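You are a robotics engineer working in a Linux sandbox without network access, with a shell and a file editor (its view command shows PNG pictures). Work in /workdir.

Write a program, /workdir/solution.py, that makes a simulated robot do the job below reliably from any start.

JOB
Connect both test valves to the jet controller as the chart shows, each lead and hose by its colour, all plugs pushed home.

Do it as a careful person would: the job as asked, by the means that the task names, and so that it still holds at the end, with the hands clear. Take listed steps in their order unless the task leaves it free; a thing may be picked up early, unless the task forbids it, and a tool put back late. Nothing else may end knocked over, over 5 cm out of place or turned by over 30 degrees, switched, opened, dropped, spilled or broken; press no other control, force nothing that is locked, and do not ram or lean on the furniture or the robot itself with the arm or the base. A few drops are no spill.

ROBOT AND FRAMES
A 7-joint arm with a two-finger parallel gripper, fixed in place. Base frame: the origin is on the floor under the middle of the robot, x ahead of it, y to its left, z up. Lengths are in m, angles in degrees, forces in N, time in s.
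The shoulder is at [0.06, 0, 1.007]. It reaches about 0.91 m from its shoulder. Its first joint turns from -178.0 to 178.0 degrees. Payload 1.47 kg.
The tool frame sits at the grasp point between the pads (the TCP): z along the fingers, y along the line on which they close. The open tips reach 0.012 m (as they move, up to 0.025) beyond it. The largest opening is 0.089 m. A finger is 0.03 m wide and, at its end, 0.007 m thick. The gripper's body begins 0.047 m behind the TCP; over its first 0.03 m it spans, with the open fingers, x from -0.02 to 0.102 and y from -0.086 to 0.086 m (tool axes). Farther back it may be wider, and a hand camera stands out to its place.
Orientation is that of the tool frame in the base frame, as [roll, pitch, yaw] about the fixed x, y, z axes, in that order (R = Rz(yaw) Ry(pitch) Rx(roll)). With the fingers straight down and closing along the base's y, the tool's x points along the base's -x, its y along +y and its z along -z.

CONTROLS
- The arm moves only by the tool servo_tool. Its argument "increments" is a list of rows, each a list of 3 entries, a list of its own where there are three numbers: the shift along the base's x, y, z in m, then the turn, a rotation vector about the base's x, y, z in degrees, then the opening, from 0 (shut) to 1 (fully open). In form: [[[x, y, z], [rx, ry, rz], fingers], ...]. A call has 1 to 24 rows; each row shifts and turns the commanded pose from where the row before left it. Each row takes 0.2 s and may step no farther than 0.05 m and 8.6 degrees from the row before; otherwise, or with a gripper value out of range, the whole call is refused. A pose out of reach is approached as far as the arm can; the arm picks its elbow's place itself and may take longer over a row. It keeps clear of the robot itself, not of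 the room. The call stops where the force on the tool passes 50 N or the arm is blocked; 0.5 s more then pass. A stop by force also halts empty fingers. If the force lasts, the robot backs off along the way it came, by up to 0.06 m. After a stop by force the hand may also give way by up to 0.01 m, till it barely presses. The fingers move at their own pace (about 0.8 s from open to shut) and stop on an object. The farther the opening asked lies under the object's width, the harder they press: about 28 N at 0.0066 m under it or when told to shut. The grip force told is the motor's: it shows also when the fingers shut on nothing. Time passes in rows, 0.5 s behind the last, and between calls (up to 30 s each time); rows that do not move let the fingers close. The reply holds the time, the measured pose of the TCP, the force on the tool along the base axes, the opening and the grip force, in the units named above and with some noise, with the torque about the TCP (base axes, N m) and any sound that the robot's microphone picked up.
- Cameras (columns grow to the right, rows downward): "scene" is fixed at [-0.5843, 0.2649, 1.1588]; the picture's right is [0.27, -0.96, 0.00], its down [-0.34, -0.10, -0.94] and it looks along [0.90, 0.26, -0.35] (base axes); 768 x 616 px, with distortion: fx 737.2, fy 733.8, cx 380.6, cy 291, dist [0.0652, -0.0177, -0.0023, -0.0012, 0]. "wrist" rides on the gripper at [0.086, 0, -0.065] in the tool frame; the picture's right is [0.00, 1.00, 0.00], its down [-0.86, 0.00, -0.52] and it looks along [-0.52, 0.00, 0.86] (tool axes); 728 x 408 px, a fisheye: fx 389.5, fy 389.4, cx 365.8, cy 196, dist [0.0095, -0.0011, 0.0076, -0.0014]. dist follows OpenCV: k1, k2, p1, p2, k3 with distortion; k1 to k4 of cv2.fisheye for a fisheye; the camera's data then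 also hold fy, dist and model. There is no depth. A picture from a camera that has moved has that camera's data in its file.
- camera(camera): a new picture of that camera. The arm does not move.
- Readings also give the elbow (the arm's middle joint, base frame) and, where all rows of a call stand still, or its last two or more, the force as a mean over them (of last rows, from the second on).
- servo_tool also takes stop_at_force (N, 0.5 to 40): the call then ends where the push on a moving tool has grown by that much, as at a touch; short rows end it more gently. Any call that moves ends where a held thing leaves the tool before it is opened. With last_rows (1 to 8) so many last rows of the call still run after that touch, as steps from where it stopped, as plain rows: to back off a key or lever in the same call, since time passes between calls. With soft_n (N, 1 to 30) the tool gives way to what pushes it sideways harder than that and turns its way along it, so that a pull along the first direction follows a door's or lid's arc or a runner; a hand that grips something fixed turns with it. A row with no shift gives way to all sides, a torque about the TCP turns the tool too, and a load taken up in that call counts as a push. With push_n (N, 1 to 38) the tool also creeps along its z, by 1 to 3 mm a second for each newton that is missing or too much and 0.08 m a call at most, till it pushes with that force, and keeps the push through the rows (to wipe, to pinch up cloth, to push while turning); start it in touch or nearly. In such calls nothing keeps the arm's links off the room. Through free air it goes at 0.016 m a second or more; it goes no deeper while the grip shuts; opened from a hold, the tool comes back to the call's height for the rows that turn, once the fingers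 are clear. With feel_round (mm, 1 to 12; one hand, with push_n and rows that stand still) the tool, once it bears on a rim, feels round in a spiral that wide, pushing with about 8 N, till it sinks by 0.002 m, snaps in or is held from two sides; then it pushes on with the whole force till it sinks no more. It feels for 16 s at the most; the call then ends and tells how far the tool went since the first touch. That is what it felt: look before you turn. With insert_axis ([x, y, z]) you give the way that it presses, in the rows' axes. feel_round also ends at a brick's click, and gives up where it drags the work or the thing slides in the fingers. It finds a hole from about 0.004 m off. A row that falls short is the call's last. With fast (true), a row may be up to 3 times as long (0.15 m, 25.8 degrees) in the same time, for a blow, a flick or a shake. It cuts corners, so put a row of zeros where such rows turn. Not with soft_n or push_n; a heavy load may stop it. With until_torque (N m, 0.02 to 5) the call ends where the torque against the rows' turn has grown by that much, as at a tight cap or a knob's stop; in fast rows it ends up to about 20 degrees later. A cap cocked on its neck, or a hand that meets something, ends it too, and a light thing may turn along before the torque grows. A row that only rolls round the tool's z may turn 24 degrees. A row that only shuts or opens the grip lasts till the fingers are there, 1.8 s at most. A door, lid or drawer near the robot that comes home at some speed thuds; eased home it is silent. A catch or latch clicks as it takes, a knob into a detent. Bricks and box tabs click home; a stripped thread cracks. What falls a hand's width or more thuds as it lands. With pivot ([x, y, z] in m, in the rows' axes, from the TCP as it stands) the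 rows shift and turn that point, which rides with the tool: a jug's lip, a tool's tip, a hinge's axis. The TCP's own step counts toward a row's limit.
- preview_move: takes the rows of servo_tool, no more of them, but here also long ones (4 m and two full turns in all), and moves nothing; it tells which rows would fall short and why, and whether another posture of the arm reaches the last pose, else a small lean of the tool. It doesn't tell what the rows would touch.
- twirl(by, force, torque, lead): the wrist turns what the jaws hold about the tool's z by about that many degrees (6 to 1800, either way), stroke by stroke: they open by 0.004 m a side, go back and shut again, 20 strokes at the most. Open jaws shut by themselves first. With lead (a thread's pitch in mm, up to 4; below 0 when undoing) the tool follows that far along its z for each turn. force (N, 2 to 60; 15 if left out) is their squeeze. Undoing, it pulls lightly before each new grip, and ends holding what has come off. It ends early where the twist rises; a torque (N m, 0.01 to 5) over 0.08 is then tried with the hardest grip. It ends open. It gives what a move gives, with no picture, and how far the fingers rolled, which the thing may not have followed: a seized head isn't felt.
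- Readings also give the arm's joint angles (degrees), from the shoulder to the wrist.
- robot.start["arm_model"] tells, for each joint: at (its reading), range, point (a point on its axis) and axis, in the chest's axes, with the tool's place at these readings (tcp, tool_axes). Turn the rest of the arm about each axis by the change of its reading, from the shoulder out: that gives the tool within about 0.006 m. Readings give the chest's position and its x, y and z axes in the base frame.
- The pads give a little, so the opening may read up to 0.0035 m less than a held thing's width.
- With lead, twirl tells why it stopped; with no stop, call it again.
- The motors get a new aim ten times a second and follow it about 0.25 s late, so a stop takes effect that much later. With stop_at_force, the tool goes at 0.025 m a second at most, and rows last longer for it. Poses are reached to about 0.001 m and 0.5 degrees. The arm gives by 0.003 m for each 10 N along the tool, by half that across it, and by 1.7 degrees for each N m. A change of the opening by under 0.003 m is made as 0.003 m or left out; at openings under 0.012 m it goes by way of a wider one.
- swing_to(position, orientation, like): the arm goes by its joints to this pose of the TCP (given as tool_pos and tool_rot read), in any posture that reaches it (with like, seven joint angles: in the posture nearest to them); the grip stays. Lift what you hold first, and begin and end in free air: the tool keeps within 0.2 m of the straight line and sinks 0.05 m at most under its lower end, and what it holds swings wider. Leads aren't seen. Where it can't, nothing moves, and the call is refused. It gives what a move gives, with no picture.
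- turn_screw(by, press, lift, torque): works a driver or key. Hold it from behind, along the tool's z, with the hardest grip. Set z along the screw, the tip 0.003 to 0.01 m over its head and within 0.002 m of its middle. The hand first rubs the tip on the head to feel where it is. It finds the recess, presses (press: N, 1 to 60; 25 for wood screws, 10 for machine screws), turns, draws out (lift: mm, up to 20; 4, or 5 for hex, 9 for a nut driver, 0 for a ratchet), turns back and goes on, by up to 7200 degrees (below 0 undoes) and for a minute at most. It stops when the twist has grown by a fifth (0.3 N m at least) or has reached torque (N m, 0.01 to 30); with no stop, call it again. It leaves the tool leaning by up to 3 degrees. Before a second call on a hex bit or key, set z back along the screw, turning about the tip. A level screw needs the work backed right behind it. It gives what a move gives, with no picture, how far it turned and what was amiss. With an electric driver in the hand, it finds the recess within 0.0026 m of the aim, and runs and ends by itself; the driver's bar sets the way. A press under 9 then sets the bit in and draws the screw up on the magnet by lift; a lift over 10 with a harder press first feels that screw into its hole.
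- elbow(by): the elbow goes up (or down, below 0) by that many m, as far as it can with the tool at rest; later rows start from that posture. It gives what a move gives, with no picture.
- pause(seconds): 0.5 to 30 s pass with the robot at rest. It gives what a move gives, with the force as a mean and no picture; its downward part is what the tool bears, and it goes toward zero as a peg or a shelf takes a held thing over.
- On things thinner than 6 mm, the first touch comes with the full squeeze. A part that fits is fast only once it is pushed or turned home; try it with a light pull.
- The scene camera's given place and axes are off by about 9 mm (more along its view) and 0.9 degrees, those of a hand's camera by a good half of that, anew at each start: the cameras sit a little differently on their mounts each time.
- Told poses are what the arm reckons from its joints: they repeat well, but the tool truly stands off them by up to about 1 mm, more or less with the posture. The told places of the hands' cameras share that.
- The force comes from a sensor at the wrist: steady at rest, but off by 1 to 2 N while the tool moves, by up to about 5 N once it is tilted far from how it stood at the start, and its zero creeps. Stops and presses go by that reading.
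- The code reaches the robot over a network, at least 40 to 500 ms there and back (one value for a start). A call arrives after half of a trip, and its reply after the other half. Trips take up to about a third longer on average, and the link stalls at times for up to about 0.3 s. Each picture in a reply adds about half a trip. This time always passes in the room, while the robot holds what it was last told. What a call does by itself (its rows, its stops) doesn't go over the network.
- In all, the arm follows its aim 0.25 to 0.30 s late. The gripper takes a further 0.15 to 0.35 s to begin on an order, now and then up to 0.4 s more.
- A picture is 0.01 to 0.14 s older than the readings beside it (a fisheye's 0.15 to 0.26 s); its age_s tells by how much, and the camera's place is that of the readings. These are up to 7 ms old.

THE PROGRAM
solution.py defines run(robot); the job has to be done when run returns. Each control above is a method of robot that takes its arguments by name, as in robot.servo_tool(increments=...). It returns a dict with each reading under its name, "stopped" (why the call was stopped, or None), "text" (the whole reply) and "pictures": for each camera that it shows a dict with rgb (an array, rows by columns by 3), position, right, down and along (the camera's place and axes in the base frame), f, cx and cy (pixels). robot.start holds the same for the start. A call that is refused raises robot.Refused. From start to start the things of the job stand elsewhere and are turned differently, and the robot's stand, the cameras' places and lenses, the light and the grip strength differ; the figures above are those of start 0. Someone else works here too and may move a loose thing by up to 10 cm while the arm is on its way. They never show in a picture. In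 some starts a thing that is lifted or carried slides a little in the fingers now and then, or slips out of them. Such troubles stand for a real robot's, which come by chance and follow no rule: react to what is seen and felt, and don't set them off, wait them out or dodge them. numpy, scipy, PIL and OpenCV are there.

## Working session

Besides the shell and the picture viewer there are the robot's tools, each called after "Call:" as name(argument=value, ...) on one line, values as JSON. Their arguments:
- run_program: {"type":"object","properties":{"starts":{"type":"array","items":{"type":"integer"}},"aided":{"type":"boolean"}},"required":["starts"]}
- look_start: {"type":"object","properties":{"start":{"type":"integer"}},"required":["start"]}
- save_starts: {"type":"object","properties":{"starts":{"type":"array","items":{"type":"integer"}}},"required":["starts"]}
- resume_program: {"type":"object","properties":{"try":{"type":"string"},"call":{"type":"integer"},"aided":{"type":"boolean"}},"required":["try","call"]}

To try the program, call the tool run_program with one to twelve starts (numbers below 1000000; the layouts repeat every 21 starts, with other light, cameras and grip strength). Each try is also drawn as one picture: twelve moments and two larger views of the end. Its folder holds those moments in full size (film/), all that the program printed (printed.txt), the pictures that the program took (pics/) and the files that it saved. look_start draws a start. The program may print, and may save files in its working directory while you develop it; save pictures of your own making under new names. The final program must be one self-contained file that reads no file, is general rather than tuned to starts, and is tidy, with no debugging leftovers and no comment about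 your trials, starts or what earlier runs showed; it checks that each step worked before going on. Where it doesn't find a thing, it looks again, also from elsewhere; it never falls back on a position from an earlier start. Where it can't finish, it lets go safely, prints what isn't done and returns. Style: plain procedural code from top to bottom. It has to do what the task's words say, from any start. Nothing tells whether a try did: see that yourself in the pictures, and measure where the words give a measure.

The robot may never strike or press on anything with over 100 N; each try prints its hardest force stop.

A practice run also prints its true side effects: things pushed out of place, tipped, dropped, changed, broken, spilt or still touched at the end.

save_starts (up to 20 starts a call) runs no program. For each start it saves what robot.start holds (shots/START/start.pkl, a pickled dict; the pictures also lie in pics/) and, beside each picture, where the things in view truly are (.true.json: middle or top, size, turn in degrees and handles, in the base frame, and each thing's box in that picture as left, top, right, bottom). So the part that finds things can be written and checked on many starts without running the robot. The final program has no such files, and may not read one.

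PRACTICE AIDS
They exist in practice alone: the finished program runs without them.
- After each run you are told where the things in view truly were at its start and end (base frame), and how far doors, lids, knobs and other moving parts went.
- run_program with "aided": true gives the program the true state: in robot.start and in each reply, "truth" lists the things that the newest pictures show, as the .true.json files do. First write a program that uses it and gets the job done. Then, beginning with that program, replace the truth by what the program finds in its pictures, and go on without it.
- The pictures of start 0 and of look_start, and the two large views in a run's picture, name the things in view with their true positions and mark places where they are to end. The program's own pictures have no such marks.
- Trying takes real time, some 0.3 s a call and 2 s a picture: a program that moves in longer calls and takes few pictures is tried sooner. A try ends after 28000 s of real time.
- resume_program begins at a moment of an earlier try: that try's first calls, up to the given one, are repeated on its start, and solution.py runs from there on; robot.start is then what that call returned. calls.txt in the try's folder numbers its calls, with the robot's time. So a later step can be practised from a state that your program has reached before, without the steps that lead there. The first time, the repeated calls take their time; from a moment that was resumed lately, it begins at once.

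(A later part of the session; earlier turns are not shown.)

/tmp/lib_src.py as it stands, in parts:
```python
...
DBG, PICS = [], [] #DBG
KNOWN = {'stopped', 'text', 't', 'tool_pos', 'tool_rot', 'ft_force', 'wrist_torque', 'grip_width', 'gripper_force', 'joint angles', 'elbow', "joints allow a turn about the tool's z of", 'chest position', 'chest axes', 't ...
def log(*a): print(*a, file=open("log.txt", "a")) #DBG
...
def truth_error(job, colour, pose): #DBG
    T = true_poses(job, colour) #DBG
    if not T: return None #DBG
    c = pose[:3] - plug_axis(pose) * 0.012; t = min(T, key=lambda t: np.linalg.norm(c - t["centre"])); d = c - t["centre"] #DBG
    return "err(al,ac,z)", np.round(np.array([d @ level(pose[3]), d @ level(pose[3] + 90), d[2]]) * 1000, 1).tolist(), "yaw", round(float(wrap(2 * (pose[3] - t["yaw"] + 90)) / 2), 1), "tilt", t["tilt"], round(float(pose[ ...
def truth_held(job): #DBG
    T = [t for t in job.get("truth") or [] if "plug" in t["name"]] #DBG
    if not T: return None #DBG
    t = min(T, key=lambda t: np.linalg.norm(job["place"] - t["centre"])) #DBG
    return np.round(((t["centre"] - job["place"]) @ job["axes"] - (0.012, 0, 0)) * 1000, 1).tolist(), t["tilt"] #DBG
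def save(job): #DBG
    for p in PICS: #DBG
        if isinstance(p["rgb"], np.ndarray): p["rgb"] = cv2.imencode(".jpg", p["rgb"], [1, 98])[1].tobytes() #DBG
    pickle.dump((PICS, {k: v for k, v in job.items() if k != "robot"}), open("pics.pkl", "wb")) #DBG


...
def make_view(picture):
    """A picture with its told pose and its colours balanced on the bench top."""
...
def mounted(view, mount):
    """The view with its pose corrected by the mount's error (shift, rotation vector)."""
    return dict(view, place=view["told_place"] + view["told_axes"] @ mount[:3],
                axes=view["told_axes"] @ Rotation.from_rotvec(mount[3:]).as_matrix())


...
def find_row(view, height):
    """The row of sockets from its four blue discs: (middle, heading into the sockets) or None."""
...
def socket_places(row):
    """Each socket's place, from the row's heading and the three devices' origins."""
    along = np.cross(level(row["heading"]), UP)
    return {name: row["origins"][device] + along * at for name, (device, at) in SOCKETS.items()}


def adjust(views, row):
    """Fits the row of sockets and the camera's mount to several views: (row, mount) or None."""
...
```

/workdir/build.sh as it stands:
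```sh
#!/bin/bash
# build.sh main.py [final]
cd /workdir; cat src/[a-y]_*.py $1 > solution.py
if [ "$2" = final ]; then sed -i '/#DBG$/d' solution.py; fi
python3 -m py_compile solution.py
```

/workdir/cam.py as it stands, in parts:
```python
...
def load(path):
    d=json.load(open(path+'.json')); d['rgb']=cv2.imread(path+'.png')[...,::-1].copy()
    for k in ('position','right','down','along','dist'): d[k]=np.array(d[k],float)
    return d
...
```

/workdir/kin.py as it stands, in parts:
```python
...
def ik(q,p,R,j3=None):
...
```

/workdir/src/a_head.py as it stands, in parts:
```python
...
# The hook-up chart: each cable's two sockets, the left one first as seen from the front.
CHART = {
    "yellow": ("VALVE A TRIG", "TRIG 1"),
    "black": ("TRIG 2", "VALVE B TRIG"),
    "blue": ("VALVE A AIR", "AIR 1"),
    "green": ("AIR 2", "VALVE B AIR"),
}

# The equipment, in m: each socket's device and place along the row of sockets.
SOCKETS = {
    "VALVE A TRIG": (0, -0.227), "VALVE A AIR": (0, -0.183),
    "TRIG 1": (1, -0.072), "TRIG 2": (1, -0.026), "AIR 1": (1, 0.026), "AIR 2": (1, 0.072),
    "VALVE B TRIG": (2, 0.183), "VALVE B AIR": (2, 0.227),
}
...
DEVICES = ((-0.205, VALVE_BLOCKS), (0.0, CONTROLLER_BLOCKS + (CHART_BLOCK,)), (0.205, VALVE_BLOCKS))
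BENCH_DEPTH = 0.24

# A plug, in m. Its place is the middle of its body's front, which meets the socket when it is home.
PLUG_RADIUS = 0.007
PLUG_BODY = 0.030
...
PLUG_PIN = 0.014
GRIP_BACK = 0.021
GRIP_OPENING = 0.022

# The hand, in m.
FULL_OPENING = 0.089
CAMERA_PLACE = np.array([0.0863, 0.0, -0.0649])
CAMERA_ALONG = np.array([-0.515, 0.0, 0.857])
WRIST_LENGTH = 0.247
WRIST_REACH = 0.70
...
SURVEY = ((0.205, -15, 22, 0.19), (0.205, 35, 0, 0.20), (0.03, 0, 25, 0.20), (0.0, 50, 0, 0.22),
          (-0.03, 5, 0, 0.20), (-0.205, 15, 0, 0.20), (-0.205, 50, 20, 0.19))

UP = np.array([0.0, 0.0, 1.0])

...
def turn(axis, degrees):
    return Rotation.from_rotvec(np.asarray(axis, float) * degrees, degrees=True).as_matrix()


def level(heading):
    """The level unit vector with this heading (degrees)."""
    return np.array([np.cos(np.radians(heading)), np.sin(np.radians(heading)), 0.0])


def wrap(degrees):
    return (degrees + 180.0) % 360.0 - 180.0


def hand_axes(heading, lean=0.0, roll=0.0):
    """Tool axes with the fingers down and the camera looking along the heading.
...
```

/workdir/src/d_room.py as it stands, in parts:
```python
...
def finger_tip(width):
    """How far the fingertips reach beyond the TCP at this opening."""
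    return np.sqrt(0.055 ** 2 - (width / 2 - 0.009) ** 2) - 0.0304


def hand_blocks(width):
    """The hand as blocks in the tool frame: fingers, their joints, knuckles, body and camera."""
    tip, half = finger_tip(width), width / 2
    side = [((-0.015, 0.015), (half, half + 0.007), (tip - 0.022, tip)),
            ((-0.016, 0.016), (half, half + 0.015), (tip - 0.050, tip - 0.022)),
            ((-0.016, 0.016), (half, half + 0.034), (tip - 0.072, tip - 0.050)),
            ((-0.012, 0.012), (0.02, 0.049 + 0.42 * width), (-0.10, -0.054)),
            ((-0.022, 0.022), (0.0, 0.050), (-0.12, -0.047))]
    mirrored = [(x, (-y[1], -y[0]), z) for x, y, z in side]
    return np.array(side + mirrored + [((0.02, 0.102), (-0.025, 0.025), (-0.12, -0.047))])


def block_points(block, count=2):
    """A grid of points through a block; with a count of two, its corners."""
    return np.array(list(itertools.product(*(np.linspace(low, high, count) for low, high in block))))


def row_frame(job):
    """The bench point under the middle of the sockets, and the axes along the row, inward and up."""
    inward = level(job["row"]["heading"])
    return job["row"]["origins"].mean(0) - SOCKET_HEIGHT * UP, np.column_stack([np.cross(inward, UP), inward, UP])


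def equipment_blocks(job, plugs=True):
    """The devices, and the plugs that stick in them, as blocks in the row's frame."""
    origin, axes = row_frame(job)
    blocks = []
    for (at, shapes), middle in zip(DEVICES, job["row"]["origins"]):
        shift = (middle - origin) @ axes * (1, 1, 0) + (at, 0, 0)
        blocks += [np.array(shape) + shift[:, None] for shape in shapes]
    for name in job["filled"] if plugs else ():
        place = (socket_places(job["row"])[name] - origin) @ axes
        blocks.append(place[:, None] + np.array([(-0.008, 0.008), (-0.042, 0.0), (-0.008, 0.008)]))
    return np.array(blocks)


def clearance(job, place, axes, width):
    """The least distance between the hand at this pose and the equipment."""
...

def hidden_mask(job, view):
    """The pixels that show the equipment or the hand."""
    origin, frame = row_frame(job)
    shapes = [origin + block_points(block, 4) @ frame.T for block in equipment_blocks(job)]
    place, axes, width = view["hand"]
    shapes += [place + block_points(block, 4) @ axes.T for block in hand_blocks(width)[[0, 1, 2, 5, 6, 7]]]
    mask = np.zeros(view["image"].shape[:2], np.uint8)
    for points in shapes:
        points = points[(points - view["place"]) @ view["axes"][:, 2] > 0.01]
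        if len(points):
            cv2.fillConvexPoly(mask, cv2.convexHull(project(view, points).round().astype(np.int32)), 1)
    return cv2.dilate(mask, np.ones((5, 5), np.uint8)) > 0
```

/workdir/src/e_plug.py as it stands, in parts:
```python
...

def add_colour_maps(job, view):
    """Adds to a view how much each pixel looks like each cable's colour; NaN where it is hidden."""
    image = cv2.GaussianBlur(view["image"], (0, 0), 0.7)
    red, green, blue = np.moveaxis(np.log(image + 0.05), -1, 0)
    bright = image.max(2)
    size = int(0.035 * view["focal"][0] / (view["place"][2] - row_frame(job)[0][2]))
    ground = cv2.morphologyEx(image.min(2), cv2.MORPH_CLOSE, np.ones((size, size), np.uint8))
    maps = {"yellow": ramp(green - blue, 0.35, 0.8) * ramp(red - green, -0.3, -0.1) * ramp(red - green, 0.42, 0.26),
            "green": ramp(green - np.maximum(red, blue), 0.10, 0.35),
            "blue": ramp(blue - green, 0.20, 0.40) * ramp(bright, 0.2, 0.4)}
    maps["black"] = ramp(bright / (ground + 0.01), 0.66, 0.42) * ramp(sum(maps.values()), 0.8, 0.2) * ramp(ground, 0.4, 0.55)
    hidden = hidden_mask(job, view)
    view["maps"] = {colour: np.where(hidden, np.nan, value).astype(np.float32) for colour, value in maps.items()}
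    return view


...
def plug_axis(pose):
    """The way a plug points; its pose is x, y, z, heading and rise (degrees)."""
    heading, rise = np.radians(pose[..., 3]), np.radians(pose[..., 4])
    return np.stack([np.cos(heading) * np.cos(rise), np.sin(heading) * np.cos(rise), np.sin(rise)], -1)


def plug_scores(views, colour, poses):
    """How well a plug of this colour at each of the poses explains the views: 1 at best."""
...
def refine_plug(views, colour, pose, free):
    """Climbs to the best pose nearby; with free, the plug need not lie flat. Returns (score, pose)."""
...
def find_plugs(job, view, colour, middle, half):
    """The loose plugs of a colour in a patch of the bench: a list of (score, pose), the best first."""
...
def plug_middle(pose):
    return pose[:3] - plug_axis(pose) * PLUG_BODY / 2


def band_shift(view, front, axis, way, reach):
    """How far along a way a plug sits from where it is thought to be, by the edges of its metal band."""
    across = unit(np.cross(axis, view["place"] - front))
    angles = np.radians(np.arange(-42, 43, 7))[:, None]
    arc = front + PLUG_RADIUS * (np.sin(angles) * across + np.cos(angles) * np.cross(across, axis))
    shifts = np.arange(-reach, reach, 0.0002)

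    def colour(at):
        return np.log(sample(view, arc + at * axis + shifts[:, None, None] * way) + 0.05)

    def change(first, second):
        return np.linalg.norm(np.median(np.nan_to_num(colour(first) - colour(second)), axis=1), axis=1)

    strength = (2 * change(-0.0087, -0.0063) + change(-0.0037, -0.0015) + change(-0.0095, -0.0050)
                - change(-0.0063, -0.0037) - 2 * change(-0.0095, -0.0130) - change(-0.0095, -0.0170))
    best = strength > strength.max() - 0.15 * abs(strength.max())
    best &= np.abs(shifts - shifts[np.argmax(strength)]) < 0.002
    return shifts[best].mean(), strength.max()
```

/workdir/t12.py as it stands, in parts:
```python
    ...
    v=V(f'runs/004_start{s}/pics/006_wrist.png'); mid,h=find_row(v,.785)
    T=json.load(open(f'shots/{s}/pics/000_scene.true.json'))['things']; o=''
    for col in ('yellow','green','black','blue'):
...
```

```bash
cd /workdir && mkdir -p old && cp -r src old/src1 && python3 - <<'E'
import re
def sub(f,a,b):
    s=open(f).read(); assert s.count(a)==1,(f,a,s.count(a)); open(f,'w').write(s.replace(a,b))
sub('src/a_head.py','''CHART = {
    "yellow": ("VALVE A TRIG", "TRIG 1"),
    "black": ("TRIG 2", "VALVE B TRIG"),
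    "blue": ("VALVE A AIR", "AIR 1"),
    "green": ("AIR 2", "VALVE B AIR"),
}
''','''# The cables are connected in this order, from right to left, so that each finds free room on its left.
CHART = {
    "green": ("AIR 2", "VALVE B AIR"),
    "black": ("TRIG 2", "VALVE B TRIG"),
    "yellow": ("VALVE A TRIG", "TRIG 1"),
    "blue": ("VALVE A AIR", "AIR 1"),
}
CABLE_LENGTHS = {"green": 0.425, "black": 0.46, "yellow": 0.39, "blue": 0.495}
''')
sub('src/a_head.py','''BENCH_DEPTH = 0.24
''','''BENCH_DEPTH = 0.24
BENCH_HALF = 0.60
CLEAR_HEIGHT = 0.15
''')
sub('src/a_head.py','''GRIP_OPENING = 0.022
''','''SHOULDER_BACK = 0.048
GRIP_OPENING = 0.022
TIGHT_OPENING = 0.018
''')
sub('src/d_room.py','''    tip, half = finger_tip(width), width / 2
''','''    tip, half = finger_tip(width), width / 2
    swing = np.arcsin((half - 0.009) / 0.055) + np.radians(29)
''')
sub('src/d_room.py','''            ((-0.012, 0.012), (0.02, 0.049 + 0.42 * width), (-0.10, -0.054)),
''','''            ((-0.012, 0.012), (0.02, 0.035 + 0.054 * np.sin(swing)), (-0.10, 0.054 * np.cos(swing) - 0.091)),
''')
sub('src/d_room.py','''    return np.array(side + mirrored + [((0.02, 0.102), (-0.025, 0.025), (-0.12, -0.047))])
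''','''    return np.array(side + mirrored + [((0.02, 0.102), (-0.025, 0.025), (-0.12, -0.047)),
                                       ((-0.06, 0.0), (-0.02, 0.02), (-0.13, -0.08))])
''')
sub('src/d_room.py','knuckles, body and camera','knuckles, body, camera and motor')
sub('src/d_room.py','''def hidden_mask(job, view):
    """The pixels that show the equipment or the hand."""
    origin, frame = row_frame(job)
    shapes = [origin + block_points(block, 4) @ frame.T for block in equipment_blocks(job)]
''','''def hidden_mask(job, view, equipment):
    """The pixels that show the hand and, if asked, the equipment."""
    origin, frame = row_frame(job)
    shapes = [origin + block_points(block, 4) @ frame.T for block in equipment_blocks(job) if equipment]
''')
sub('src/d_room.py','def equipment_blocks(job, plugs=True):','def equipment_blocks(job):')
sub('src/d_room.py','''job["filled"] if plugs else ():''','''job["filled"]:''')
sub('src/e_plug.py','def add_colour_maps(job, view):','def add_colour_maps(job, view, hide_equipment=True):')
sub('src/e_plug.py','hidden = hidden_mask(job, view)','hidden = hidden_mask(job, view, hide_equipment)')
sub('src/e_plug.py','''    best = strength > strength.max() - 0.15 * abs(strength.max())
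''','''    best = strength >= strength.max() - 0.15 * abs(strength.max())
''')
E
cat > src/m_move.py <<'E'


# ---------------------------------------------------------------- moving and looking

class Trouble(Exception):
    """A step did not work; the text says which."""


def note(job, reply):
    """Keeps the readings of a reply."""
    job["reply"] = reply
    job["place"] = np.array(reply["tool_pos"])
    job["axes"] = Rotation.from_euler("xyz", reply["tool_rot"], degrees=True).as_matrix()
    job["width"] = reply["grip_width"]
    job["force"] = np.array(reply["ft_force"])
    job["sounds"] += str(reply.get("heard") or "")
    log("  ", *(reply.get(k) for k in ("t", "tool_pos", "tool_rot", "ft_force", "wrist_torque", "grip_width", "gripper_force", "joint angles")), (reply["stopped"] or "")[:90], {k: v for k, v in reply.items() if k not in KNOWN}) #DBG
    return reply


def servo(job, rows, **options):
    """Runs rows of (shift, turn) with the present grip; returns why it stopped early, or None."""
    rows = [[list(map(float, shift)), list(map(float, spin)), job["grip"]] for shift, spin in rows]
    for first in range(0, len(rows), 24):
        stopped = note(job, job["robot"].servo_tool(increments=rows[first:first + 24], **options))["stopped"]
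        if stopped:
            return stopped
    return None


def still(count):
    return [(np.zeros(3), np.zeros(3))] * count


def move(job, place, angles=None, step=0.04, rest=0, **options):
    """Goes straight to a place and (heading, lean, roll); returns why it stopped early, or None.

    Headings are not wrapped: they tell which way round the wrist turns.
    """
    start = np.array(job["angles"], float)
    end = start if angles is None else np.array(angles, float)
    slack = Rotation.from_matrix(job["axes"] @ hand_axes(*start).T).as_rotvec()
    swing = np.abs(end - start).sum() + np.degrees(np.linalg.norm(slack))
    count = int(np.ceil(max(np.linalg.norm(place - job["place"]) / step, swing / 8.0, 1)))
    rows, before = [], job["axes"]
    for part in np.arange(1, count + 1) / count:
        axes = Rotation.from_rotvec(slack * (1 - part)).as_matrix() @ hand_axes(*(start + (end - start) * part))
        rows.append(((place - job["place"]) / count, Rotation.from_matrix(axes @ before.T).as_rotvec(degrees=True)))
        before = axes
    stopped = servo(job, rows + still(rest), **options)
    if stopped:
        passed = start + np.outer(np.linspace(0, 1, 2 * count + 1), end - start)
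        end = max(passed, key=lambda one: np.sum(hand_axes(*one) * job["axes"]))
    job["angles"] = end
    return stopped


def settle(job, place, angles=None, within=0.0008):
    """Goes to a place nearby and corrects what the arm falls short by."""
    for _ in range(3):
        move(job, place, angles, step=0.02)
        if np.linalg.norm(job["place"] - place) < within:
            break


def feel_to(job, place, angles=None, force=4.0):
    """Moves slowly and stops at a lasting touch; tells whether it got there."""
    zero = job["force"]
    for _ in range(6):
        start = job["place"]
        if not move(job, place, angles, step=0.02, stop_at_force=force):
            return True
        if np.linalg.norm(job["place"] - start) < 0.003 or np.linalg.norm(job["force"] - zero) > force:
            break
    return False


def set_opening(job, width):
    job["grip"] = float(np.clip(width / FULL_OPENING, 0, 1))
    servo(job, still(2))


def reachable(job, place, axes):
    return np.linalg.norm(place - axes[:, 2] * WRIST_LENGTH - job["shoulder"]) < WRIST_REACH


def bearing(job, place):
    """The heading from the shoulder to a place."""
    return np.degrees(np.arctan2(*(place - job["shoulder"])[1::-1]))


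def wrist_heading(job, place, heading):
    """The heading, plus or minus full turns, that lies within the wrist's range at this place."""
    middle = bearing(job, place) + 168
    return middle + wrap(heading - middle)


def tilt_to_reach(job, place, angles):
    """The angles nearest to the given ones with which the arm reaches a place, or None."""
    for more in TILTS:
        tilted = np.add(angles, (0, *more))
        if reachable(job, place, hand_axes(*tilted)):
            return tilted
    return None


def rise_clear(job):
    """Draws the hand straight back until the fingertips are above the equipment."""
    missing = row_frame(job)[0][2] + CLEAR_HEIGHT - job["place"][2]
    if missing > 0.003:
        move(job, job["place"] + job["axes"][:, 2] / job["axes"][2, 2] * missing, step=0.025)


def look(job):
    """A new view from the hand camera."""
    reply = job["robot"].camera(camera="wrist")
    view = make_view(reply["pictures"]["wrist"])
    view["hand"] = (job["place"], job["axes"], job["width"])
    job["truth"] = reply.get("truth") #DBG
    PICS.append(dict(reply["pictures"]["wrist"], truth=reply.get("truth"), tool=(job["place"], job["axes"]), mount=job["mount"], tag=job.get("tag"), width=job["width"], filled=list(job["filled"]))); log("PIC", len(PICS) - 1, job.get("tag")) #DBG
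    return mounted(view, job["mount"])


def look_at(job, target, heading, lean, distance, roll=0.0):
    """Aims the camera at a target and takes a view, tilting the hand further where it has to."""
    for more in TILTS:
        angles = np.add((heading, lean, roll), (0, *more))
        axes = hand_axes(*angles)
        place = target - axes @ (CAMERA_PLACE + CAMERA_ALONG * distance)
        if reachable(job, place, axes):
            break
    else:
        raise Trouble("a place to look from is out of reach")
    while "row" in job and clearance(job, place, axes, job["grip"] * FULL_OPENING) < 0.015:
        place = place + 0.005 * UP
    move(job, place, angles, rest=2)
    return look(job)


def find_sockets(job):
    """Finds the row of sockets from above, then measures it and the camera's mount from close by."""
    for x, y in ((0.26, 0.40), (0.18, 0.45), (0.36, 0.42), (0.26, 0.30), (0.08, 0.42)):
        move(job, np.array([x, y, 1.13]), (90 if x > 0.2 else 110, 0, 0), rest=2)
        found = find_row(look(job), 0.785)
        if found is None:
            continue
        middle, heading = found
        along = np.cross(level(heading), UP)
        views = [look_at(job, middle + along * at, heading + swing, lean, distance)
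                 for at, swing, lean, distance in SURVEY]
        fitted = adjust(views, {"heading": heading, "origins": np.tile(middle, (3, 1))})
        move(job, job["place"] + 0.06 * UP)
        if fitted is not None:
            job["row"], job["mount"] = fitted
            return
    raise Trouble("the sockets were not found")


def begin(robot):
    """The record that all steps share: the robot, its last readings and what is known so far."""
    job = {"robot": robot, "grip": 1.0, "mount": np.zeros(6), "sounds": "", "filled": [], "uppermost": None}
    note(job, robot.start)
    joints = robot.start["joint angles"]
    heading = np.degrees(np.arctan2(-job["axes"][1, 0], -job["axes"][0, 0]))
    unwrapped = joints[0] + joints[2] - joints[6] + 180
    job["angles"] = np.array([unwrapped + wrap(heading - unwrapped), 0, 0])
    job["shoulder"] = np.array(robot.start["chest position"]) + robot.start["arm_model"]["point"][1]
    return job
E
cat > src/n_pick.py <<'E'


# ---------------------------------------------------------------- picking up a plug

def overview(job, at=0.0):
    """A view of the bench from high above a place along the row."""
    origin, frame = row_frame(job)
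    rise_clear(job)
    place = origin + frame @ (at, -0.19, 0.36 if at == 0 else 0.27)
    job["grip"] = 1.0
    heading = max(job["row"]["heading"], bearing(job, place))
    job["tag"] = "over" #DBG
    move(job, place, tilt_to_reach(job, place, (heading, -6, 0)), rest=2)
    return add_colour_maps(job, look(job))


def on_bench(job, pose):
    origin, frame = row_frame(job)
    along, inward, _ = (plug_middle(pose) - origin) @ frame
    return abs(along) < BENCH_HALF and inward > -BENCH_DEPTH - 0.02


def measure_plug(job, colour, pose):
    """Measures a lying plug from close by, in two views; returns its pose, or None."""
    views = []
    job["tag"] = "close" #DBG
    for roll in (-14, 14):
        heading = wrist_heading(job, pose[:3], pose[3])
        views.append(add_colour_maps(job, look_at(job, plug_middle(pose), heading, -12, 0.21, roll)))
        found = find_plugs(job, views[-1], colour, plug_middle(pose), (0.04, 0.04))
        if found:
            pose = found[0][1]
        elif roll > 0:
            return None
    score, pose = refine_plug(views, colour, pose, True)
    log("measured", colour, round(score, 2), np.round(pose, 4).tolist(), truth_error(job, colour, pose)) #DBG
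    # Neither end of the body can lie under the bench top.
    middle, lying = plug_middle(pose), row_frame(job)[0][2] + PLUG_RADIUS
    steepest = np.degrees(np.arcsin(np.clip((middle[2] - lying - 0.001) / (PLUG_BODY / 2), 0, 1)))
    pose[4] = np.clip(pose[4], -steepest, steepest)
    middle[2] = middle[2] if steepest > 0 else lying
    pose[:3] = middle + plug_axis(pose) * PLUG_BODY / 2
    return pose if score > 0.55 else None


def plan_grasp(job, pose):
    """The hand's place, angles and opening for taking a lying plug, or None where there is no room."""
    floor = row_frame(job)[0][2]
    heading = wrist_heading(job, pose[:3], pose[3])
    options = itertools.product((0, 6, 12, 18, 24, -6), range(-21, 22, 3))
    for lean, roll in sorted(options, key=lambda option: abs(option[0]) + 1.5 * abs(option[1])):
        angles = (heading, lean - np.clip(pose[4], -15, 15) * -1, roll)
        axes = hand_axes(*angles)
        opening = GRIP_OPENING if abs(roll) < 10 else TIGHT_OPENING
        point = pose[:3] - plug_axis(pose) * (GRIP_BACK - 0.0002 * abs(lean))
        tips = np.concatenate([block_points(block) for block in hand_blocks(opening)[[0, 5]]])
        to_floor = ((point + tips @ axes.T)[:, 2].min() - floor) / -axes[2, 2]
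        place = point + axes[:, 2] * min(to_floor, 0.008 - finger_tip(opening))
        if reachable(job, place, axes) and all(
                clearance(job, place - axes[:, 2] * up, axes, opening) > 0.0015 for up in (0, 0.01, 0.02, 0.035, 0.05, 0.07)):
            return place, angles, opening
    return None


def holds_plug(job):
    return abs(job["width"] - 2 * PLUG_RADIUS) < 0.0013


def shut(job):
    """Shuts the fingers and waits till they are at rest."""
    set_opening(job, 0.0)
    for _ in range(3):
        if job["reply"]["gripper_force"] > 12:
            break
        servo(job, still(2))


def pick_up(job, pose, place, angles, opening):
    """Takes a plug; returns where it sits in the hand (x, z, rise), or None."""
    axes = hand_axes(*angles)
    down = axes[:, 2]
    job["grip"] = opening / FULL_OPENING
    move(job, place - down * 0.115, angles)
    hover = place - down * 0.018
    roomy = all(clearance(job, hover - down * up, axes, opening) > 0.008 for up in (0, 0.02, 0.04, 0.06))
    if roomy or feel_to(job, hover):
        settle(job, hover, angles, 0.0015 if opening > TIGHT_OPENING else 0.0007)
        move(job, place + down * 0.002, step=0.004, stop_at_force=3.0)
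    for _ in range(2):
        depth = finger_tip(2 * PLUG_RADIUS) - (pose[:3] - plug_axis(pose) * GRIP_BACK - job["place"]) @ job["axes"][:, 2]
        log("grasp", np.round(angles), "depth", round(depth * 1000, 1)) #DBG
        if depth < 0.0005:
            break
        shut(job)
        if holds_plug(job):
            front = (pose[:3] - job["place"]) @ job["axes"]
            return np.array([front[0], front[2], np.degrees(np.arcsin(-plug_axis(pose) @ job["axes"][:, 2]))])
        # A cable beside the plug stays out of the grip where the fingertips pass over it.
        too_wide = job["width"] > 2 * PLUG_RADIUS
        set_opening(job, opening + 0.004 * roomy)
        if not too_wide or depth < 0.003:
            break
        settle(job, job["place"] - down * (depth - 0.002))
    rise_clear(job)
    return None


def take_plug(job, colour):
    """Finds a loose plug of a colour and takes it; returns where it sits in the hand, or None."""
    origin, frame = row_frame(job)
    tried = []
    for at in (0.0, -0.3, 0.25):
        found = find_plugs(job, overview(job, at), colour, origin - 0.06 * frame[:, 1], (BENCH_HALF, 0.21))
        log("FOUND", colour, [(round(float(s), 2), np.round((p[:3] - origin) @ frame, 3).tolist(), round(p[3])) for s, p in found[:4]]) #DBG
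        found = [(score, pose) for score, pose in found if score > 0.45 and on_bench(job, pose)][:3]
        # Sure finds come first, and of those the plug that needs the least turn.
        found.sort(key=lambda one: wrist_heading(job, one[1][:3], one[1][3]) + 3000 * max(0.62 - one[0], 0))
        for _, pose in found:
            if any(np.linalg.norm(plug_middle(pose) - other) < 0.015 for other in tried):
                continue
            tried.append(plug_middle(pose))
            pose = measure_plug(job, colour, pose)
            plan = None if pose is None else plan_grasp(job, pose)
            log("plan", plan) #DBG
            held = None if plan is None else pick_up(job, pose, *plan)
            if held is not None:
                log("held", np.round(held, 4)) #DBG
                return held
    return None
E
cat > src/o_carry.py <<'E'


# ---------------------------------------------------------------- carrying a plug

def held_front(held):
    return np.array([held[0], 0.0, held[1]])


def socket_pose(job, name, held):
    """The hand's place and angles with the held plug home in a socket."""
    socket = socket_places(job["row"])[name]
    for roll in sorted(range(-36, 37, 3), key=abs):
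        angles = (job["row"]["heading"], -held[2], roll)
        axes = hand_axes(*angles)
        place = socket - axes @ held_front(held)
        if reachable(job, place, axes):
            return place, angles
    raise Trouble(f"{name} is out of reach")


def tow(job, place, angles=None, stage=0.08):
    """Carries the held plug in short stages, slowly where its cable pulls; tells whether it got there."""
    start, first = job["place"], np.array(job["angles"], float)
    last = first if angles is None else np.array(angles, float)
    count = int(np.ceil(max(np.linalg.norm(place - start) / stage, 1)))
    for part in np.arange(1, count + 1) / count:
        goal = start + (place - start) * part, first + (last - first) * part
        pull = np.linalg.norm(job["force"])
        arrived = not move(job, *goal) if pull < 2.5 else feel_to(job, *goal, force=6.0)
        if not holds_plug(job):
            raise Trouble("the plug slipped out of the fingers")
        if not arrived or np.linalg.norm(job["force"]) > max(12.0, pull):
            log("SNAG", np.round(job["force"], 1)) #DBG
            return False
    return True


def lift(job):
    """Lifts the held plug above the equipment; tells whether it got there."""
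    missing = row_frame(job)[0][2] + CLEAR_HEIGHT - job["place"][2]
    return tow(job, job["place"] + job["axes"][:, 2] / job["axes"][2, 2] * missing)


def draw_out(job, colour):
    """Pulls the held cable lengthwise from under the cables that are plugged in; tells whether it came."""
    origin, frame = row_frame(job)
    along, inward, _ = (job["place"] - origin) @ frame
    side = 1.0 if level(job["angles"][0]) @ frame[:, 0] > 0 else -1.0
    loops_end = max(side * SOCKETS[name][1] for name in job["filled"])
    for far in np.arange(min(loops_end + CABLE_LENGTHS[colour], 0.5), side * along + 0.03, -0.02):
        place = origin + frame @ (side * far, np.clip(inward, -0.19, -0.08), CLEAR_HEIGHT)
        angles = tilt_to_reach(job, place, (wrist_heading(job, place, job["row"]["heading"] - side * 90), 0, 0))
        if angles is not None and np.abs(angles[1:]).max() < 25:
            return tow(job, place, angles)
    return True


def lay_on_top(job, colour, name, held):
    """Lifts the held cable till it hangs free, and lays it down over the others, toward a socket."""
    origin, frame = row_frame(job)
    length = CABLE_LENGTHS[colour]
    spot = origin + frame @ (SOCKETS[name][1] - 0.65 * length - 0.04, -0.13, 0.0)
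    heading = max(job["row"]["heading"], bearing(job, spot) + 10)
    top = spot + level(heading) * 0.045 + (length + 0.05) * UP
    halfway = (job["place"] + top) / 2
    if not (tow(job, halfway, tilt_to_reach(job, halfway, (heading + 20, 10, 0)))
            and tow(job, top, tilt_to_reach(job, top, (heading, 45, 0)), stage=0.06)):
        return
    servo(job, still(3))
    job["robot"].camera(camera="scene") #DBG
    move(job, *approach_pose(job, name, held), step=0.025)
    job["uppermost"] = colour


def approach_pose(job, name, held):
    """The hand's place and angles above the spot from which a socket is approached."""
    home, angles = socket_pose(job, name, held)
    return home - level(job["row"]["heading"]) * (PLUG_PIN + 0.03) - hand_axes(*angles)[:, 2] * 0.075, angles


def carry(job, name, held):
    """Takes the held plug to the front of a socket, turning it so that its cable swings round in front."""
    origin, frame = row_frame(job)
    above, angles = approach_pose(job, name, held)
    stops = []
    if job["angles"][0] > angles[0] + 210:
        goal = (above - origin) @ frame[:, 0]
        beside = np.clip((job["place"] - origin) @ frame[:, 0], goal + 0.03, goal + 0.15)
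        for along, inward, swing in ((beside, -0.20, 180), (goal, -0.17, 70)):
            place = origin + frame @ (along, inward, CLEAR_HEIGHT)
            stops.append((place, tilt_to_reach(job, place, (angles[0] + swing, 0, 0))))
    if stops or np.linalg.norm(above - job["place"]) > 0.01:
        stops.append((above, angles))
    stops.append((socket_pose(job, name, held)[0] - frame[:, 1] * (PLUG_PIN + 0.012), angles))
    if not all(tow(job, place, angles) for place, angles in stops):
        raise Trouble("the cable is caught")


def put_down(job):
    """Lays whatever the hand holds on the bench in front of the equipment, and lets go."""
    if job["grip"] == 0 and job["width"] > 0.002:
        origin, frame = row_frame(job)
        along, inward, height = (job["place"] - origin) @ frame
        spot = origin + frame @ (along, np.clip(inward, -0.18, -0.11), 0.0)
        angles = tilt_to_reach(job, spot + 0.03 * UP, (job["angles"][0], 0, 0))
        feel_to(job, spot + min(height, CLEAR_HEIGHT) * UP, angles, force=8.0)
        feel_to(job, job["place"] * (1, 1, 0) + (origin[2] + 0.022) * UP, angles, force=3.0)
    set_opening(job, GRIP_OPENING)
    rise_clear(job)
E
cat > src/p_plugin.py <<'E'


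# ---------------------------------------------------------------- plugging in

def check_hold(job, held):
    """Where the plug sits in the hand now, by a look at its metal band."""
    job["tag"] = "hand" #DBG
    view = look(job)
    across_sight = np.array([0.6, 0.8, 0.0])
    axis = job["axes"] @ (-np.cos(np.radians(held[2])), 0, -np.sin(np.radians(held[2])))
    shift, strength = band_shift(view, job["place"] + job["axes"] @ held_front(held), axis,
                                 job["axes"] @ held_front(across_sight), 0.009)
    shift -= 0.001
    log("in hand", round(shift * 1000, 1), round(strength, 1), np.round(held * (1000, 1000, 1), 1), truth_held(job)) #DBG
    if strength < 1.5 or abs(shift) < 0.0015:
        return held
    if abs(shift) > 0.005:
        raise Trouble("the plug slid in the fingers")
    return held + across_sight * shift


def pin_depth(job, name, held):
    """How deep the held plug's pin is in a socket, by the hand's pose."""
    front = job["place"] + job["axes"] @ held_front(held)
    return PLUG_PIN + (front - socket_places(job["row"])[name]) @ level(job["row"]["heading"])


def press(job, force, rows, **options):
    """Pushes toward the sockets with a force."""
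    servo(job, still(rows), push_n=force, insert_axis=list(map(float, level(job["row"]["heading"]))), **options)


def enter(job, name, held):
    """Feels the pin into the socket, deep enough for the plug to stay; returns how deep it is."""
    inward = level(job["row"]["heading"])
    home, angles = socket_pose(job, name, held)
    for off in (0.0, 0.004, -0.004):
        settle(job, home - inward * (PLUG_PIN + 0.004) + off * UP, angles)
        move(job, home - inward * 0.005 + off * UP, step=0.004, stop_at_force=6.0)
        log("touch", round(pin_depth(job, name, held) * 1000, 1)) #DBG
        if pin_depth(job, name, held) < 0.0025:
            press(job, 9.0, 3, feel_round=6.0)
            log("felt", round(pin_depth(job, name, held) * 1000, 1)) #DBG
        for force in (13.0, 19.0):
            if 0.002 < pin_depth(job, name, held) < 0.0075:
                press(job, force, 5, soft_n=2.0)
                log("pressed", round(pin_depth(job, name, held) * 1000, 1)) #DBG
        if not holds_plug(job):
            raise Trouble("the plug slipped out of the fingers")
        if pin_depth(job, name, held) > 0.006:
            return pin_depth(job, name, held)
        settle(job, job["place"] - inward * (pin_depth(job, name, held) + 0.008), angles, 0.002)
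    raise Trouble(f"the plug did not go into {name}")


def push_home(job, name, gap):
    """Shuts the fingers behind the body of a plug that stands out by a gap, and pushes it home."""
    inward = level(job["row"]["heading"])
    home, angles = socket_pose(job, name, (-SHOULDER_BACK, 0.0, 0.0))
    for _ in range(3):
        settle(job, home - inward * gap, angles, 0.0015)
        shut(job)
        if job["width"] < 0.011:
            break
        set_opening(job, GRIP_OPENING)
        gap += 0.004
    if 0.003 < job["width"] < 0.011:
        for _ in range(2):
            if "snap" not in job["sounds"]:
                press(job, 38.0, 8, soft_n=2.0)
        for _ in range(4):
            if "snap" not in job["sounds"] and -job["force"] @ inward < 43:
                servo(job, [(inward * 0.002, np.zeros(3))] + still(1))
        log("HOME", name, job["sounds"], round((job["place"] - home) @ inward * 1000, 1)) #DBG
        servo(job, [(-inward * 0.003, np.zeros(3))] * 4, soft_n=2.0)
    set_opening(job, GRIP_OPENING)


def connect(job, colour):
    """Plugs one end of a cable in; tells whether there was a plug that could be taken."""
    left, right = CHART[colour]
    name = left if right in job["filled"] else right
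    log("CONNECT", colour, name) #DBG
    try:
        held = take_plug(job, colour)
        if held is None:
            return False
        if not lift(job):
            raise Trouble("the cable is caught")
        if left not in job["filled"] and right not in job["filled"] and job["uppermost"] != colour:
            if not job["filled"] or draw_out(job, colour):
                lay_on_top(job, colour, name, held)
        carry(job, name, held)
        held = check_hold(job, held)
        job["sounds"] = ""
        depth = enter(job, name, held)
        set_opening(job, GRIP_OPENING)
        job["filled"].append(name)
        if "snap" not in job["sounds"]:
            push_home(job, name, max(PLUG_PIN - depth, 0.0))
        rise_clear(job)
    except Trouble as trouble:
        print(f"{colour} to {name}: {trouble}")
        log("TROUBLE", trouble); job["robot"].camera(camera="scene") #DBG
        put_down(job)
    return True


# ---------------------------------------------------------------- checking the result

def plug_gap(job, view, name):
    """How far the plug in a socket stands out from home; None where no plug of its colour is seen there."""
    colour = next(colour for colour, names in CHART.items() if name in names)
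    socket, heading = socket_places(job["row"])[name], job["row"]["heading"]
    inward = level(heading)
    gaps = np.arange(-0.002, PLUG_PIN, 0.001)
    scores = plug_scores([view], colour, np.array([(*(socket - inward * gap), heading, 0.0) for gap in gaps]))
    shift, strength = band_shift(view, socket - inward * 0.005, inward, inward, 0.008)
    log("gap", name, round(scores.max(), 2), round(gaps[np.argmax(scores)] * 1000), round(5 - shift * 1000, 1), round(strength, 1)) #DBG
    if scores.max() < 0.4:
        return None
    return 0.005 - shift if strength > 1.5 else gaps[np.argmax(scores)]


def inspect(job):
    """Looks at every socket, pushes home the plugs that stand out, and returns the sockets that are right."""
    right = []
    names = sorted(SOCKETS, key=lambda name: SOCKETS[name][1])
    job["tag"] = "inspect" #DBG
    for pair in zip(names[::2], names[1::2]):
        heading = job["row"]["heading"]
        target = np.mean([socket_places(job["row"])[name] for name in pair], axis=0) - level(heading) * 0.015
        seen = []
        for swing, lean in ((0, 0), (25, -10), (10, 15)):
            rise_clear(job)
            job["grip"] = 1.0
            view = look_at(job, target, max(heading, bearing(job, target)) + swing, lean, 0.21)
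            add_colour_maps(job, view, hide_equipment=False)
            for name in pair:
                gap = None if name in right else plug_gap(job, view, name)
                if gap is None:
                    continue
                seen.append(name)
                if gap < 0.0015:
                    right.append(name)
                elif name in job["filled"]:
                    push_again(job, name, gap)
            if all(name in right or name not in job["filled"] for name in pair):
                break
        job["filled"] = [name for name in job["filled"] if name in seen or name not in pair]
    return right


def push_again(job, name, gap):
    """Comes down behind a plug that stands out of its socket and pushes it home."""
    home, angles = socket_pose(job, name, (-SHOULDER_BACK - gap, 0.0, 0.0))
    rise_clear(job)
    job["grip"], job["sounds"] = GRIP_OPENING / FULL_OPENING, ""
    move(job, home - hand_axes(*angles)[:, 2] * 0.11, angles)
    if feel_to(job, home):
        push_home(job, name, gap)
    rise_clear(job)
E
cat > main.py <<'E'


# ---------------------------------------------------------------- the job

def run(robot):
    job = begin(robot)
    right = []
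    try:
        job["tag"] = "survey" #DBG
        find_sockets(job)
        for _ in range(3):
            for colour, names in CHART.items():
                for _ in range(5):
                    if all(name in job["filled"] for name in names) or not connect(job, colour):
                        break
            right = inspect(job)
            if len(right) == len(SOCKETS):
                break
            break #DBG
        overview(job)
    except (Trouble, robot.Refused) as trouble:
        print(f"Giving up: {trouble}")
        if "row" in job:
            put_down(job)
    finally: #DBG
        save(job) #DBG
    missing = [name for name in SOCKETS if name not in right]
    print("Not done: no plug was seen home in " + ", ".join(missing) if missing else "All eight plugs are home.")
E
python3 - <<'E'
def sub(f,a,b):
    s=open(f).read(); assert s.count(a)==1,(f,a,s.count(a)); open(f,'w').write(s.replace(a,b))
sub('/workdir/src/a_head.py','''UP = np.array''','''# Further tilts (lean, roll) that the hand may take to reach a far place, the least first.
TILTS = sorted(itertools.product(range(0, 61, 3), range(-48, 49, 3)), key=np.linalg.norm)

UP = np.array''')
sub('/workdir/src/n_pick.py','lean - np.clip(pose[4], -15, 15) * -1','lean + np.clip(pose[4], -15, 15)')
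E
./build.sh main.py && echo ok
```

```text
ok
```

```bash
cd /workdir && sed -i 's/TILTS = sorted(itertools.product(range(0, 61, 3)/TILTS = sorted(itertools.product(range(-30, 61, 3)/' src/a_head.py && ./build.sh main.py && cat > mock.py <<'E'
import sys,json,pickle,numpy as np,glob,builtins
from scipy.spatial.transform import Rotation as Rot
import kin
ROWS={0:(.25,.585),1:(.25,.585),2:(.25,.635),3:(.25,.585),4:(.25,.535),5:(.3,.535),6:(.35,.585),7:(.15,.635),8:(.2,.535),9:(.15,.635),10:(.35,.535)}
def trial(s,verbose=False):
    g={}; exec(compile(open('solution.py').read(),'solution.py','exec'),g)
    L=[]; g['log']=lambda *a:(L.append(a), print(*a) if verbose and a[0]!='  ' else None); g['save']=lambda j:0
    T=json.load(open(f'shots/{s}/pics/000_scene.true.json'))['things']; mid=np.array([*ROWS[s],.785]); plugs={}
    for col in g['CHART']:
        P=sorted([t for t in T if col in t['name'] and 'plug' in t['name']],key=lambda t:t['centre'][0]); plugs[col]=[]
        for k,t in enumerate(P):
            h=(t['yaw']+90)%180; h=h if (np.cos(np.radians(h))<0)==(k==0) else h+180
            plugs[col].append(np.array([*(t['centre']+g['level'](h)*.012),h,0.]))
    class R:
        class Refused(Exception): pass
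        start=pickle.load(open(f'shots/{s}/start.pkl','rb'))
        p=np.array(start['tool_pos']); M=Rot.from_euler('xyz',start['tool_rot'],degrees=True); t=0; w=.089; path=[]; held=None; pics=0
        def rep(self,**k): return dict(t=self.t,tool_pos=self.p.tolist(),tool_rot=self.M.as_euler('xyz',degrees=True).tolist(),ft_force=[0,0,0.],grip_width=self.w,gripper_force=28,stopped=None,**k)
        def servo_tool(self,increments,**o):
            assert 1<=len(increments)<=24; k={}; json.dumps([increments,o])
            for d,r,f in increments:
                assert np.linalg.norm(d)<=.05 and np.linalg.norm(r)<=8.6,(d,r)
                self.p=self.p+d; self.M=Rot.from_rotvec(r,degrees=True)*self.M; self.t+=max(.2,np.linalg.norm(d)/.025 if 'stop_at_force' in o else 0)
                w=f*.089
                if f==0:
                    if self.w>.015:
                        self.t+=.6; self.held=None
                        for col in plugs:
                            for i,q in enumerate(plugs[col]):
                                if np.linalg.norm(q[:3]-self.p)<.035: self.held=col; plugs[col].pop(i); break
                    w=.0137 if self.held else .0074
                elif self.held:
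                    col=self.held; self.held=None; self.t+=.6
                    if plugs[col]: plugs[col]=[np.array([mid[0]+g['SOCKETS'][g['CHART'][col][1]][1]-.65*g['CABLE_LENGTHS'][col],mid[1]-.13,.747,180,0])]
                self.w=w; self.path.append((self.t,self.p,self.M.as_matrix(),w))
            if o.get('push_n')==38: k['heard']='snap'
            self.t+=.8; return self.rep(**k)
        def camera(self,camera): self.t+=.5; self.pics+=1; return {}
    r=R(); J={}
    def fs(job):
        J['job']=job; job['row']={'heading':90.,'origins':np.tile(mid,(3,1))}; g['move'](job,np.array([.26,.4,1.13]),(90,0,0))
        for at,sw,le,di in g['SURVEY']: g['look_at'](job,mid+(at,0,0),90+sw,le,di)
    g.update(find_sockets=fs,look=lambda job:(r.camera('w'),{})[1],add_colour_maps=lambda j,v,**k:v,band_shift=lambda v,f,a,w,re:(.001 if re>.0085 else .005,3.),
      find_plugs=lambda j,v,c,m,h:[(.8,q.copy()) for q in plugs[c] if (np.abs(q[:2]-m[:2])<np.array(h)+.01).all()],refine_plug=lambda v,c,p,f:(.9,p.copy()),plug_scores=lambda v,c,P:np.full(len(P),.9))
    g['run'](r); job=J['job']; job['filled']=[]
    q=np.array(r.start['joint angles']); lo,hi=np.array(kin.M['range']).T; bad=[]; cl=(1,0)
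    for t,p,M,w in r.path:
        q2,e=kin.ik(q,p,M,0)
        if e>1e-3 or (q2<lo).any() or (q2>hi).any(): bad.append((round(t),np.round(p,2).tolist(),np.round(q2).tolist(),round(e,3)))
        if e<1e-3: q=q2
        cl=min(cl,(round(g['clearance'](job,p,M,w),4),round(t)))
    print(s,'time',round(r.t),'pics',r.pics,'clear',cl,'bad',len(bad),bad[::max(1,len(bad)//3)][:4]); print('   ',[ (np.round(a[1]).tolist(),a[3]) for a in L if a[0]=='grasp' and np.abs(a[1][1:]).max()>0], sum(a==('plan',None) for a in L if a[0]=='plan' and a[1] is None))
for s in sys.argv[1:]: trial(int(s),len(sys.argv)==2)
E
python3 -c "
import kin; print(kin.M['range'])"; python3 mock.py 0
```

```text
[[-175.0, 175.0], [-116.0, 118.0], [-175.0, 175.0], [-3.0, 181.0], [-175.0, 175.0], [-95.0, 178.0], [-175.0, 175.0]]
CONNECT green VALVE B AIR
FOUND green [(0.8, [-0.151, -0.092, 0.007], 178), (0.8, [0.298, -0.089, 0.007], 0)]
measured green 0.9 [0.099, 0.4934, 0.747, 178.0, 0.0] None
plan (array([0.11999452, 0.4926859 , 0.76456362]), (np.float64(178.0), np.float64(0.0), 0), 0.022)
grasp [178.   0.   0.] depth 9.0
held [-0.021   0.0156 -0.    ]
in hand 0.0 3.0 [-21.   15.6  -0. ] None
touch 9.0
HOME VALVE B AIR snap -5.0
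CONNECT green AIR 2
FOUND green [(0.8, [-0.049, -0.13, 0.007], 180)]
measured green 0.9 [0.2007, 0.455, 0.747, 180.0, 0.0] None
plan (array([0.22175   , 0.455     , 0.76456362]), (np.float64(180.0), np.float64(0.0), 0), 0.022)
grasp [180.   0.   0.] depth 9.0
held [-0.021   0.0156  0.    ]
in hand 0.0 3.0 [-21.   15.6   0. ] None
touch 9.0
HOME AIR 2 snap -5.0
CONNECT black VALVE B TRIG
FOUND black [(0.8, [-0.251, -0.209, 0.007], 186), (0.8, [0.231, -0.162, 0.007], 6)]
measured black 0.9 [-0.0009, 0.3757, 0.747, 186.0, 0.0] None
plan (array([0.0199507 , 0.37794076, 0.76456362]), (np.float64(186.0), np.float64(0.0), 0), 0.022)
grasp [186.   0.   0.] depth 9.0
held [-0.021   0.0156  0.    ]
in hand 0.0 3.0 [-21.   15.6   0. ] None
touch 9.0
HOME VALVE B TRIG snap -5.0
CONNECT black TRIG 2
FOUND black [(0.8, [-0.116, -0.13, 0.007], 180)]
measured black 0.9 [0.134, 0.455, 0.747, 180.0, 0.0] None
plan (array([0.155     , 0.455     , 0.76456362]), (np.float64(180.0), np.float64(0.0), 0), 0.022)
grasp [180.   0.   0.] depth 9.0
held [-0.021   0.0156  0.    ]
in hand 0.0 3.0 [-21.   15.6   0. ] None
touch 9.0
HOME TRIG 2 snap -5.0
CONNECT yellow TRIG 1
FOUND yellow [(0.8, [-0.195, -0.041, 0.007], 181), (0.8, [0.217, -0.038, 0.007], 1)]
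measured yellow 0.9 [0.055, 0.5438, 0.747, 181.0, 0.0] None
plan (array([0.07611964, 0.53722426, 0.76834026]), (np.float64(181.0), np.float64(0.0), 18), 0.018)
grasp [181.   0.  18.] depth 4.1
held [-0.021   0.0204  0.    ]
in hand 0.0 3.0 [-21.   20.4   0. ] None
touch 9.0
HOME TRIG 1 snap -5.0
CONNECT yellow VALVE A TRIG
FOUND yellow [(0.8, [-0.326, -0.13, 0.007], 180)]
measured yellow 0.9 [-0.0755, 0.455, 0.747, 180.0, 0.0] None
plan (array([-0.0545    ,  0.455     ,  0.76456362]), (np.float64(180.0), np.float64(0.0), 0), 0.022)
grasp [180.   0.   0.] depth 9.0
held [-0.021   0.0156  0.    ]
in hand 0.0 3.0 [-21.   15.6   0. ] None
touch 9.0
HOME VALVE A TRIG snap -5.0
CONNECT blue AIR 1
FOUND blue [(0.8, [-0.387, -0.071, 0.007], 180), (0.8, [0.133, -0.05, 0.007], 7)]
measured blue 0.9 [-0.137, 0.514, 0.747, 180.0, 0.0] None
plan (array([-0.116     ,  0.514     ,  0.76456362]), (np.float64(180.0), np.float64(0.0), 0), 0.022)
grasp [180.   0.   0.] depth 9.0
held [-0.021   0.0156  0.    ]
in hand 0.0 3.0 [-21.   15.6   0. ] None
touch 9.0
HOME AIR 1 snap -5.0
CONNECT blue VALVE A AIR
FOUND blue [(0.8, [-0.296, -0.13, 0.007], 180)]
measured blue 0.9 [-0.0457, 0.455, 0.747, 180.0, 0.0] None
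plan (array([-0.02475   ,  0.455     ,  0.76456362]), (np.float64(180.0), np.float64(0.0), 0), 0.022)
grasp [180.   0.   0.] depth 9.0
held [-0.021   0.0156  0.    ]
in hand 0.0 3.0 [-21.   15.6   0. ] None
touch 9.0
HOME VALVE A AIR snap -5.0
gap VALVE A TRIG 0.9 -2 0.0 3.0
gap VALVE A AIR 0.9 -2 0.0 3.0
gap TRIG 1 0.9 -2 0.0 3.0
gap TRIG 2 0.9 -2 0.0 3.0
gap AIR 1 0.9 -2 0.0 3.0
gap AIR 2 0.9 -2 0.0 3.0
gap VALVE B TRIG 0.9 -2 0.0 3.0
gap VALVE B AIR 0.9 -2 0.0 3.0
All eight plugs are home.
0 time 420 pics 48 clear (np.float64(0.0024), 233) bad 74 [(295, [0.02, 0.51, 0.88], [95.0, 15.0, -0.0, 114.0, -0.0, 51.0, 177.0], np.float64(0.0)), (308, [0.02, 0.53, 0.78], [94.0, 26.0, 0.0, 115.0, -0.0, 39.0, 184.0], np.float64(0.0)), (397, [0.07, 0.53, 0.78], [89.0, 26.0, -0.0, 114.0, -0.0, 40.0, 179.0], np.float64(0.0)), (408, [0.05, 0.55, 0.9], [92.0, 18.0, -0.0, 104.0, -0.0, 57.0, 180.0], np.float64(0.0))]
    [([181.0, 0.0, 18.0], np.float64(4.1))] 0
```

```bash
cd /workdir && sed -i 's/(q2<lo).any() or (q2>hi).any()/(q2<lo).any() or (q2>hi+[0,0,0,0,0,0,15]).any()/' mock.py && python3 mock.py 1 2 3 4 5 6 7 8 9 10 2>&1 | sed 's/np.float64//g' | cut -c1-420
```

```text
All eight plugs are home.
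1 time 424 pics 48 clear ((0.0012), 235) bad 0 []
    [([176.0, 0.0, 15.0], (4.9))] 0
All eight plugs are home.
2 time 429 pics 48 clear ((0.0022), 239) bad 0 []
    [([178.0, 0.0, 3.0], (8.1))] 0
All eight plugs are home.
3 time 452 pics 50 clear ((0.0014), 51) bad 450 [(262, [0.57, 0.47, 0.94], [50.0, 65.0, -0.0, 23.0, -21.0, 96.0, -57.0], (0.001)), (325, [-0.0, 0.5, 0.88], [97.0, 116.0, 0.0, -71.0, -0.0, 135.0, 157.0], (0.0)), (389, [0.28, 0.56, 0.8], [69.0, 115.0, -0.0, -49.0, -0.0, 114.0, 159.0], (0.0))]
    [([170.0, -6.0, 6.0], (5.5))] 1
All eight plugs are home.
4 time 426 pics 48 clear ((0.0027), 234) bad 0 []
    [] 0
All eight plugs are home.
5 time 428 pics 48 clear ((0.0015), 237) bad 0 []
    [([179.0, 6.0, 0.0], (7.6))] 0
All eight plugs are home.
6 time 418 pics 48 clear ((0.0028), 232) bad 0 []
    [([181.0, 0.0, 12.0], (5.7))] 0
All eight plugs are home.
7 time 421 pics 48 clear ((0.0015), 235) bad 34 [(296, [-0.08, 0.57, 0.88], [104.0, 27.0, -0.0, 96.0, -0.0, 57.0, 194.0], (0.0)), (303, [-0.08, 0.58, 0.78], [103.0, 37.0, 0.0, 96.0, -0.0, 47.0, 193.0], (0.0)), (308, [-0.08, 0.58, 0.78], [103.0, 37.0, 0.0, 97.0, -0.0, 47.0, 193.0], (0.0)), (313, [-0.05, 0.56, 0.91], [101.0, 22.0, -0.0, 97.0, 0.0, 62.0, 191.0], (0.0))]
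    [([182.0, 0.0, 12.0], (5.7))] 0
All eight plugs are home.
8 time 424 pics 48 clear ((0.01), 74) bad 25 [(299, [-0.03, 0.47, 0.88], [100.0, 8.0, -0.0, 123.0, -0.0, 49.0, 190.0], (0.0)), (309, [-0.03, 0.48, 0.78], [100.0, 20.0, 0.0, 124.0, -0.0, 36.0, 190.0], (0.0)), (312, [-0.03, 0.47, 0.78], [100.0, 19.0, 0.0, 126.0, -0.0, 35.0, 190.0], (0.0)), (315, [-0.03, 0.47, 0.89], [100.0, 7.0, 0.0, 122.0, -0.0, 51.0, 190.0], (0.0))]
    [] 0
All eight plugs are home.
9 time 423 pics 48 clear ((0.0023), 237) bad 34 [(299, [-0.08, 0.57, 0.88], [104.0, 27.0, -0.0, 96.0, -0.0, 57.0, 194.0], (0.0)), (306, [-0.08, 0.58, 0.78], [103.0, 37.0, 0.0, 96.0, -0.0, 47.0, 193.0], (0.0)), (311, [-0.08, 0.58, 0.78], [103.0, 37.0, 0.0, 97.0, -0.0, 47.0, 193.0], (0.0)), (316, [-0.05, 0.56, 0.91], [101.0, 22.0, -0.0, 97.0, 0.0, 62.0, 191.0], (0.0))]
    [([179.0, 6.0, 6.0], (5.7))] 0
All eight plugs are home.
10 time 424 pics 48 clear ((0.0044), 236) bad 0 []
    [([177.0, -6.0, 0.0], (7.3))] 0
```

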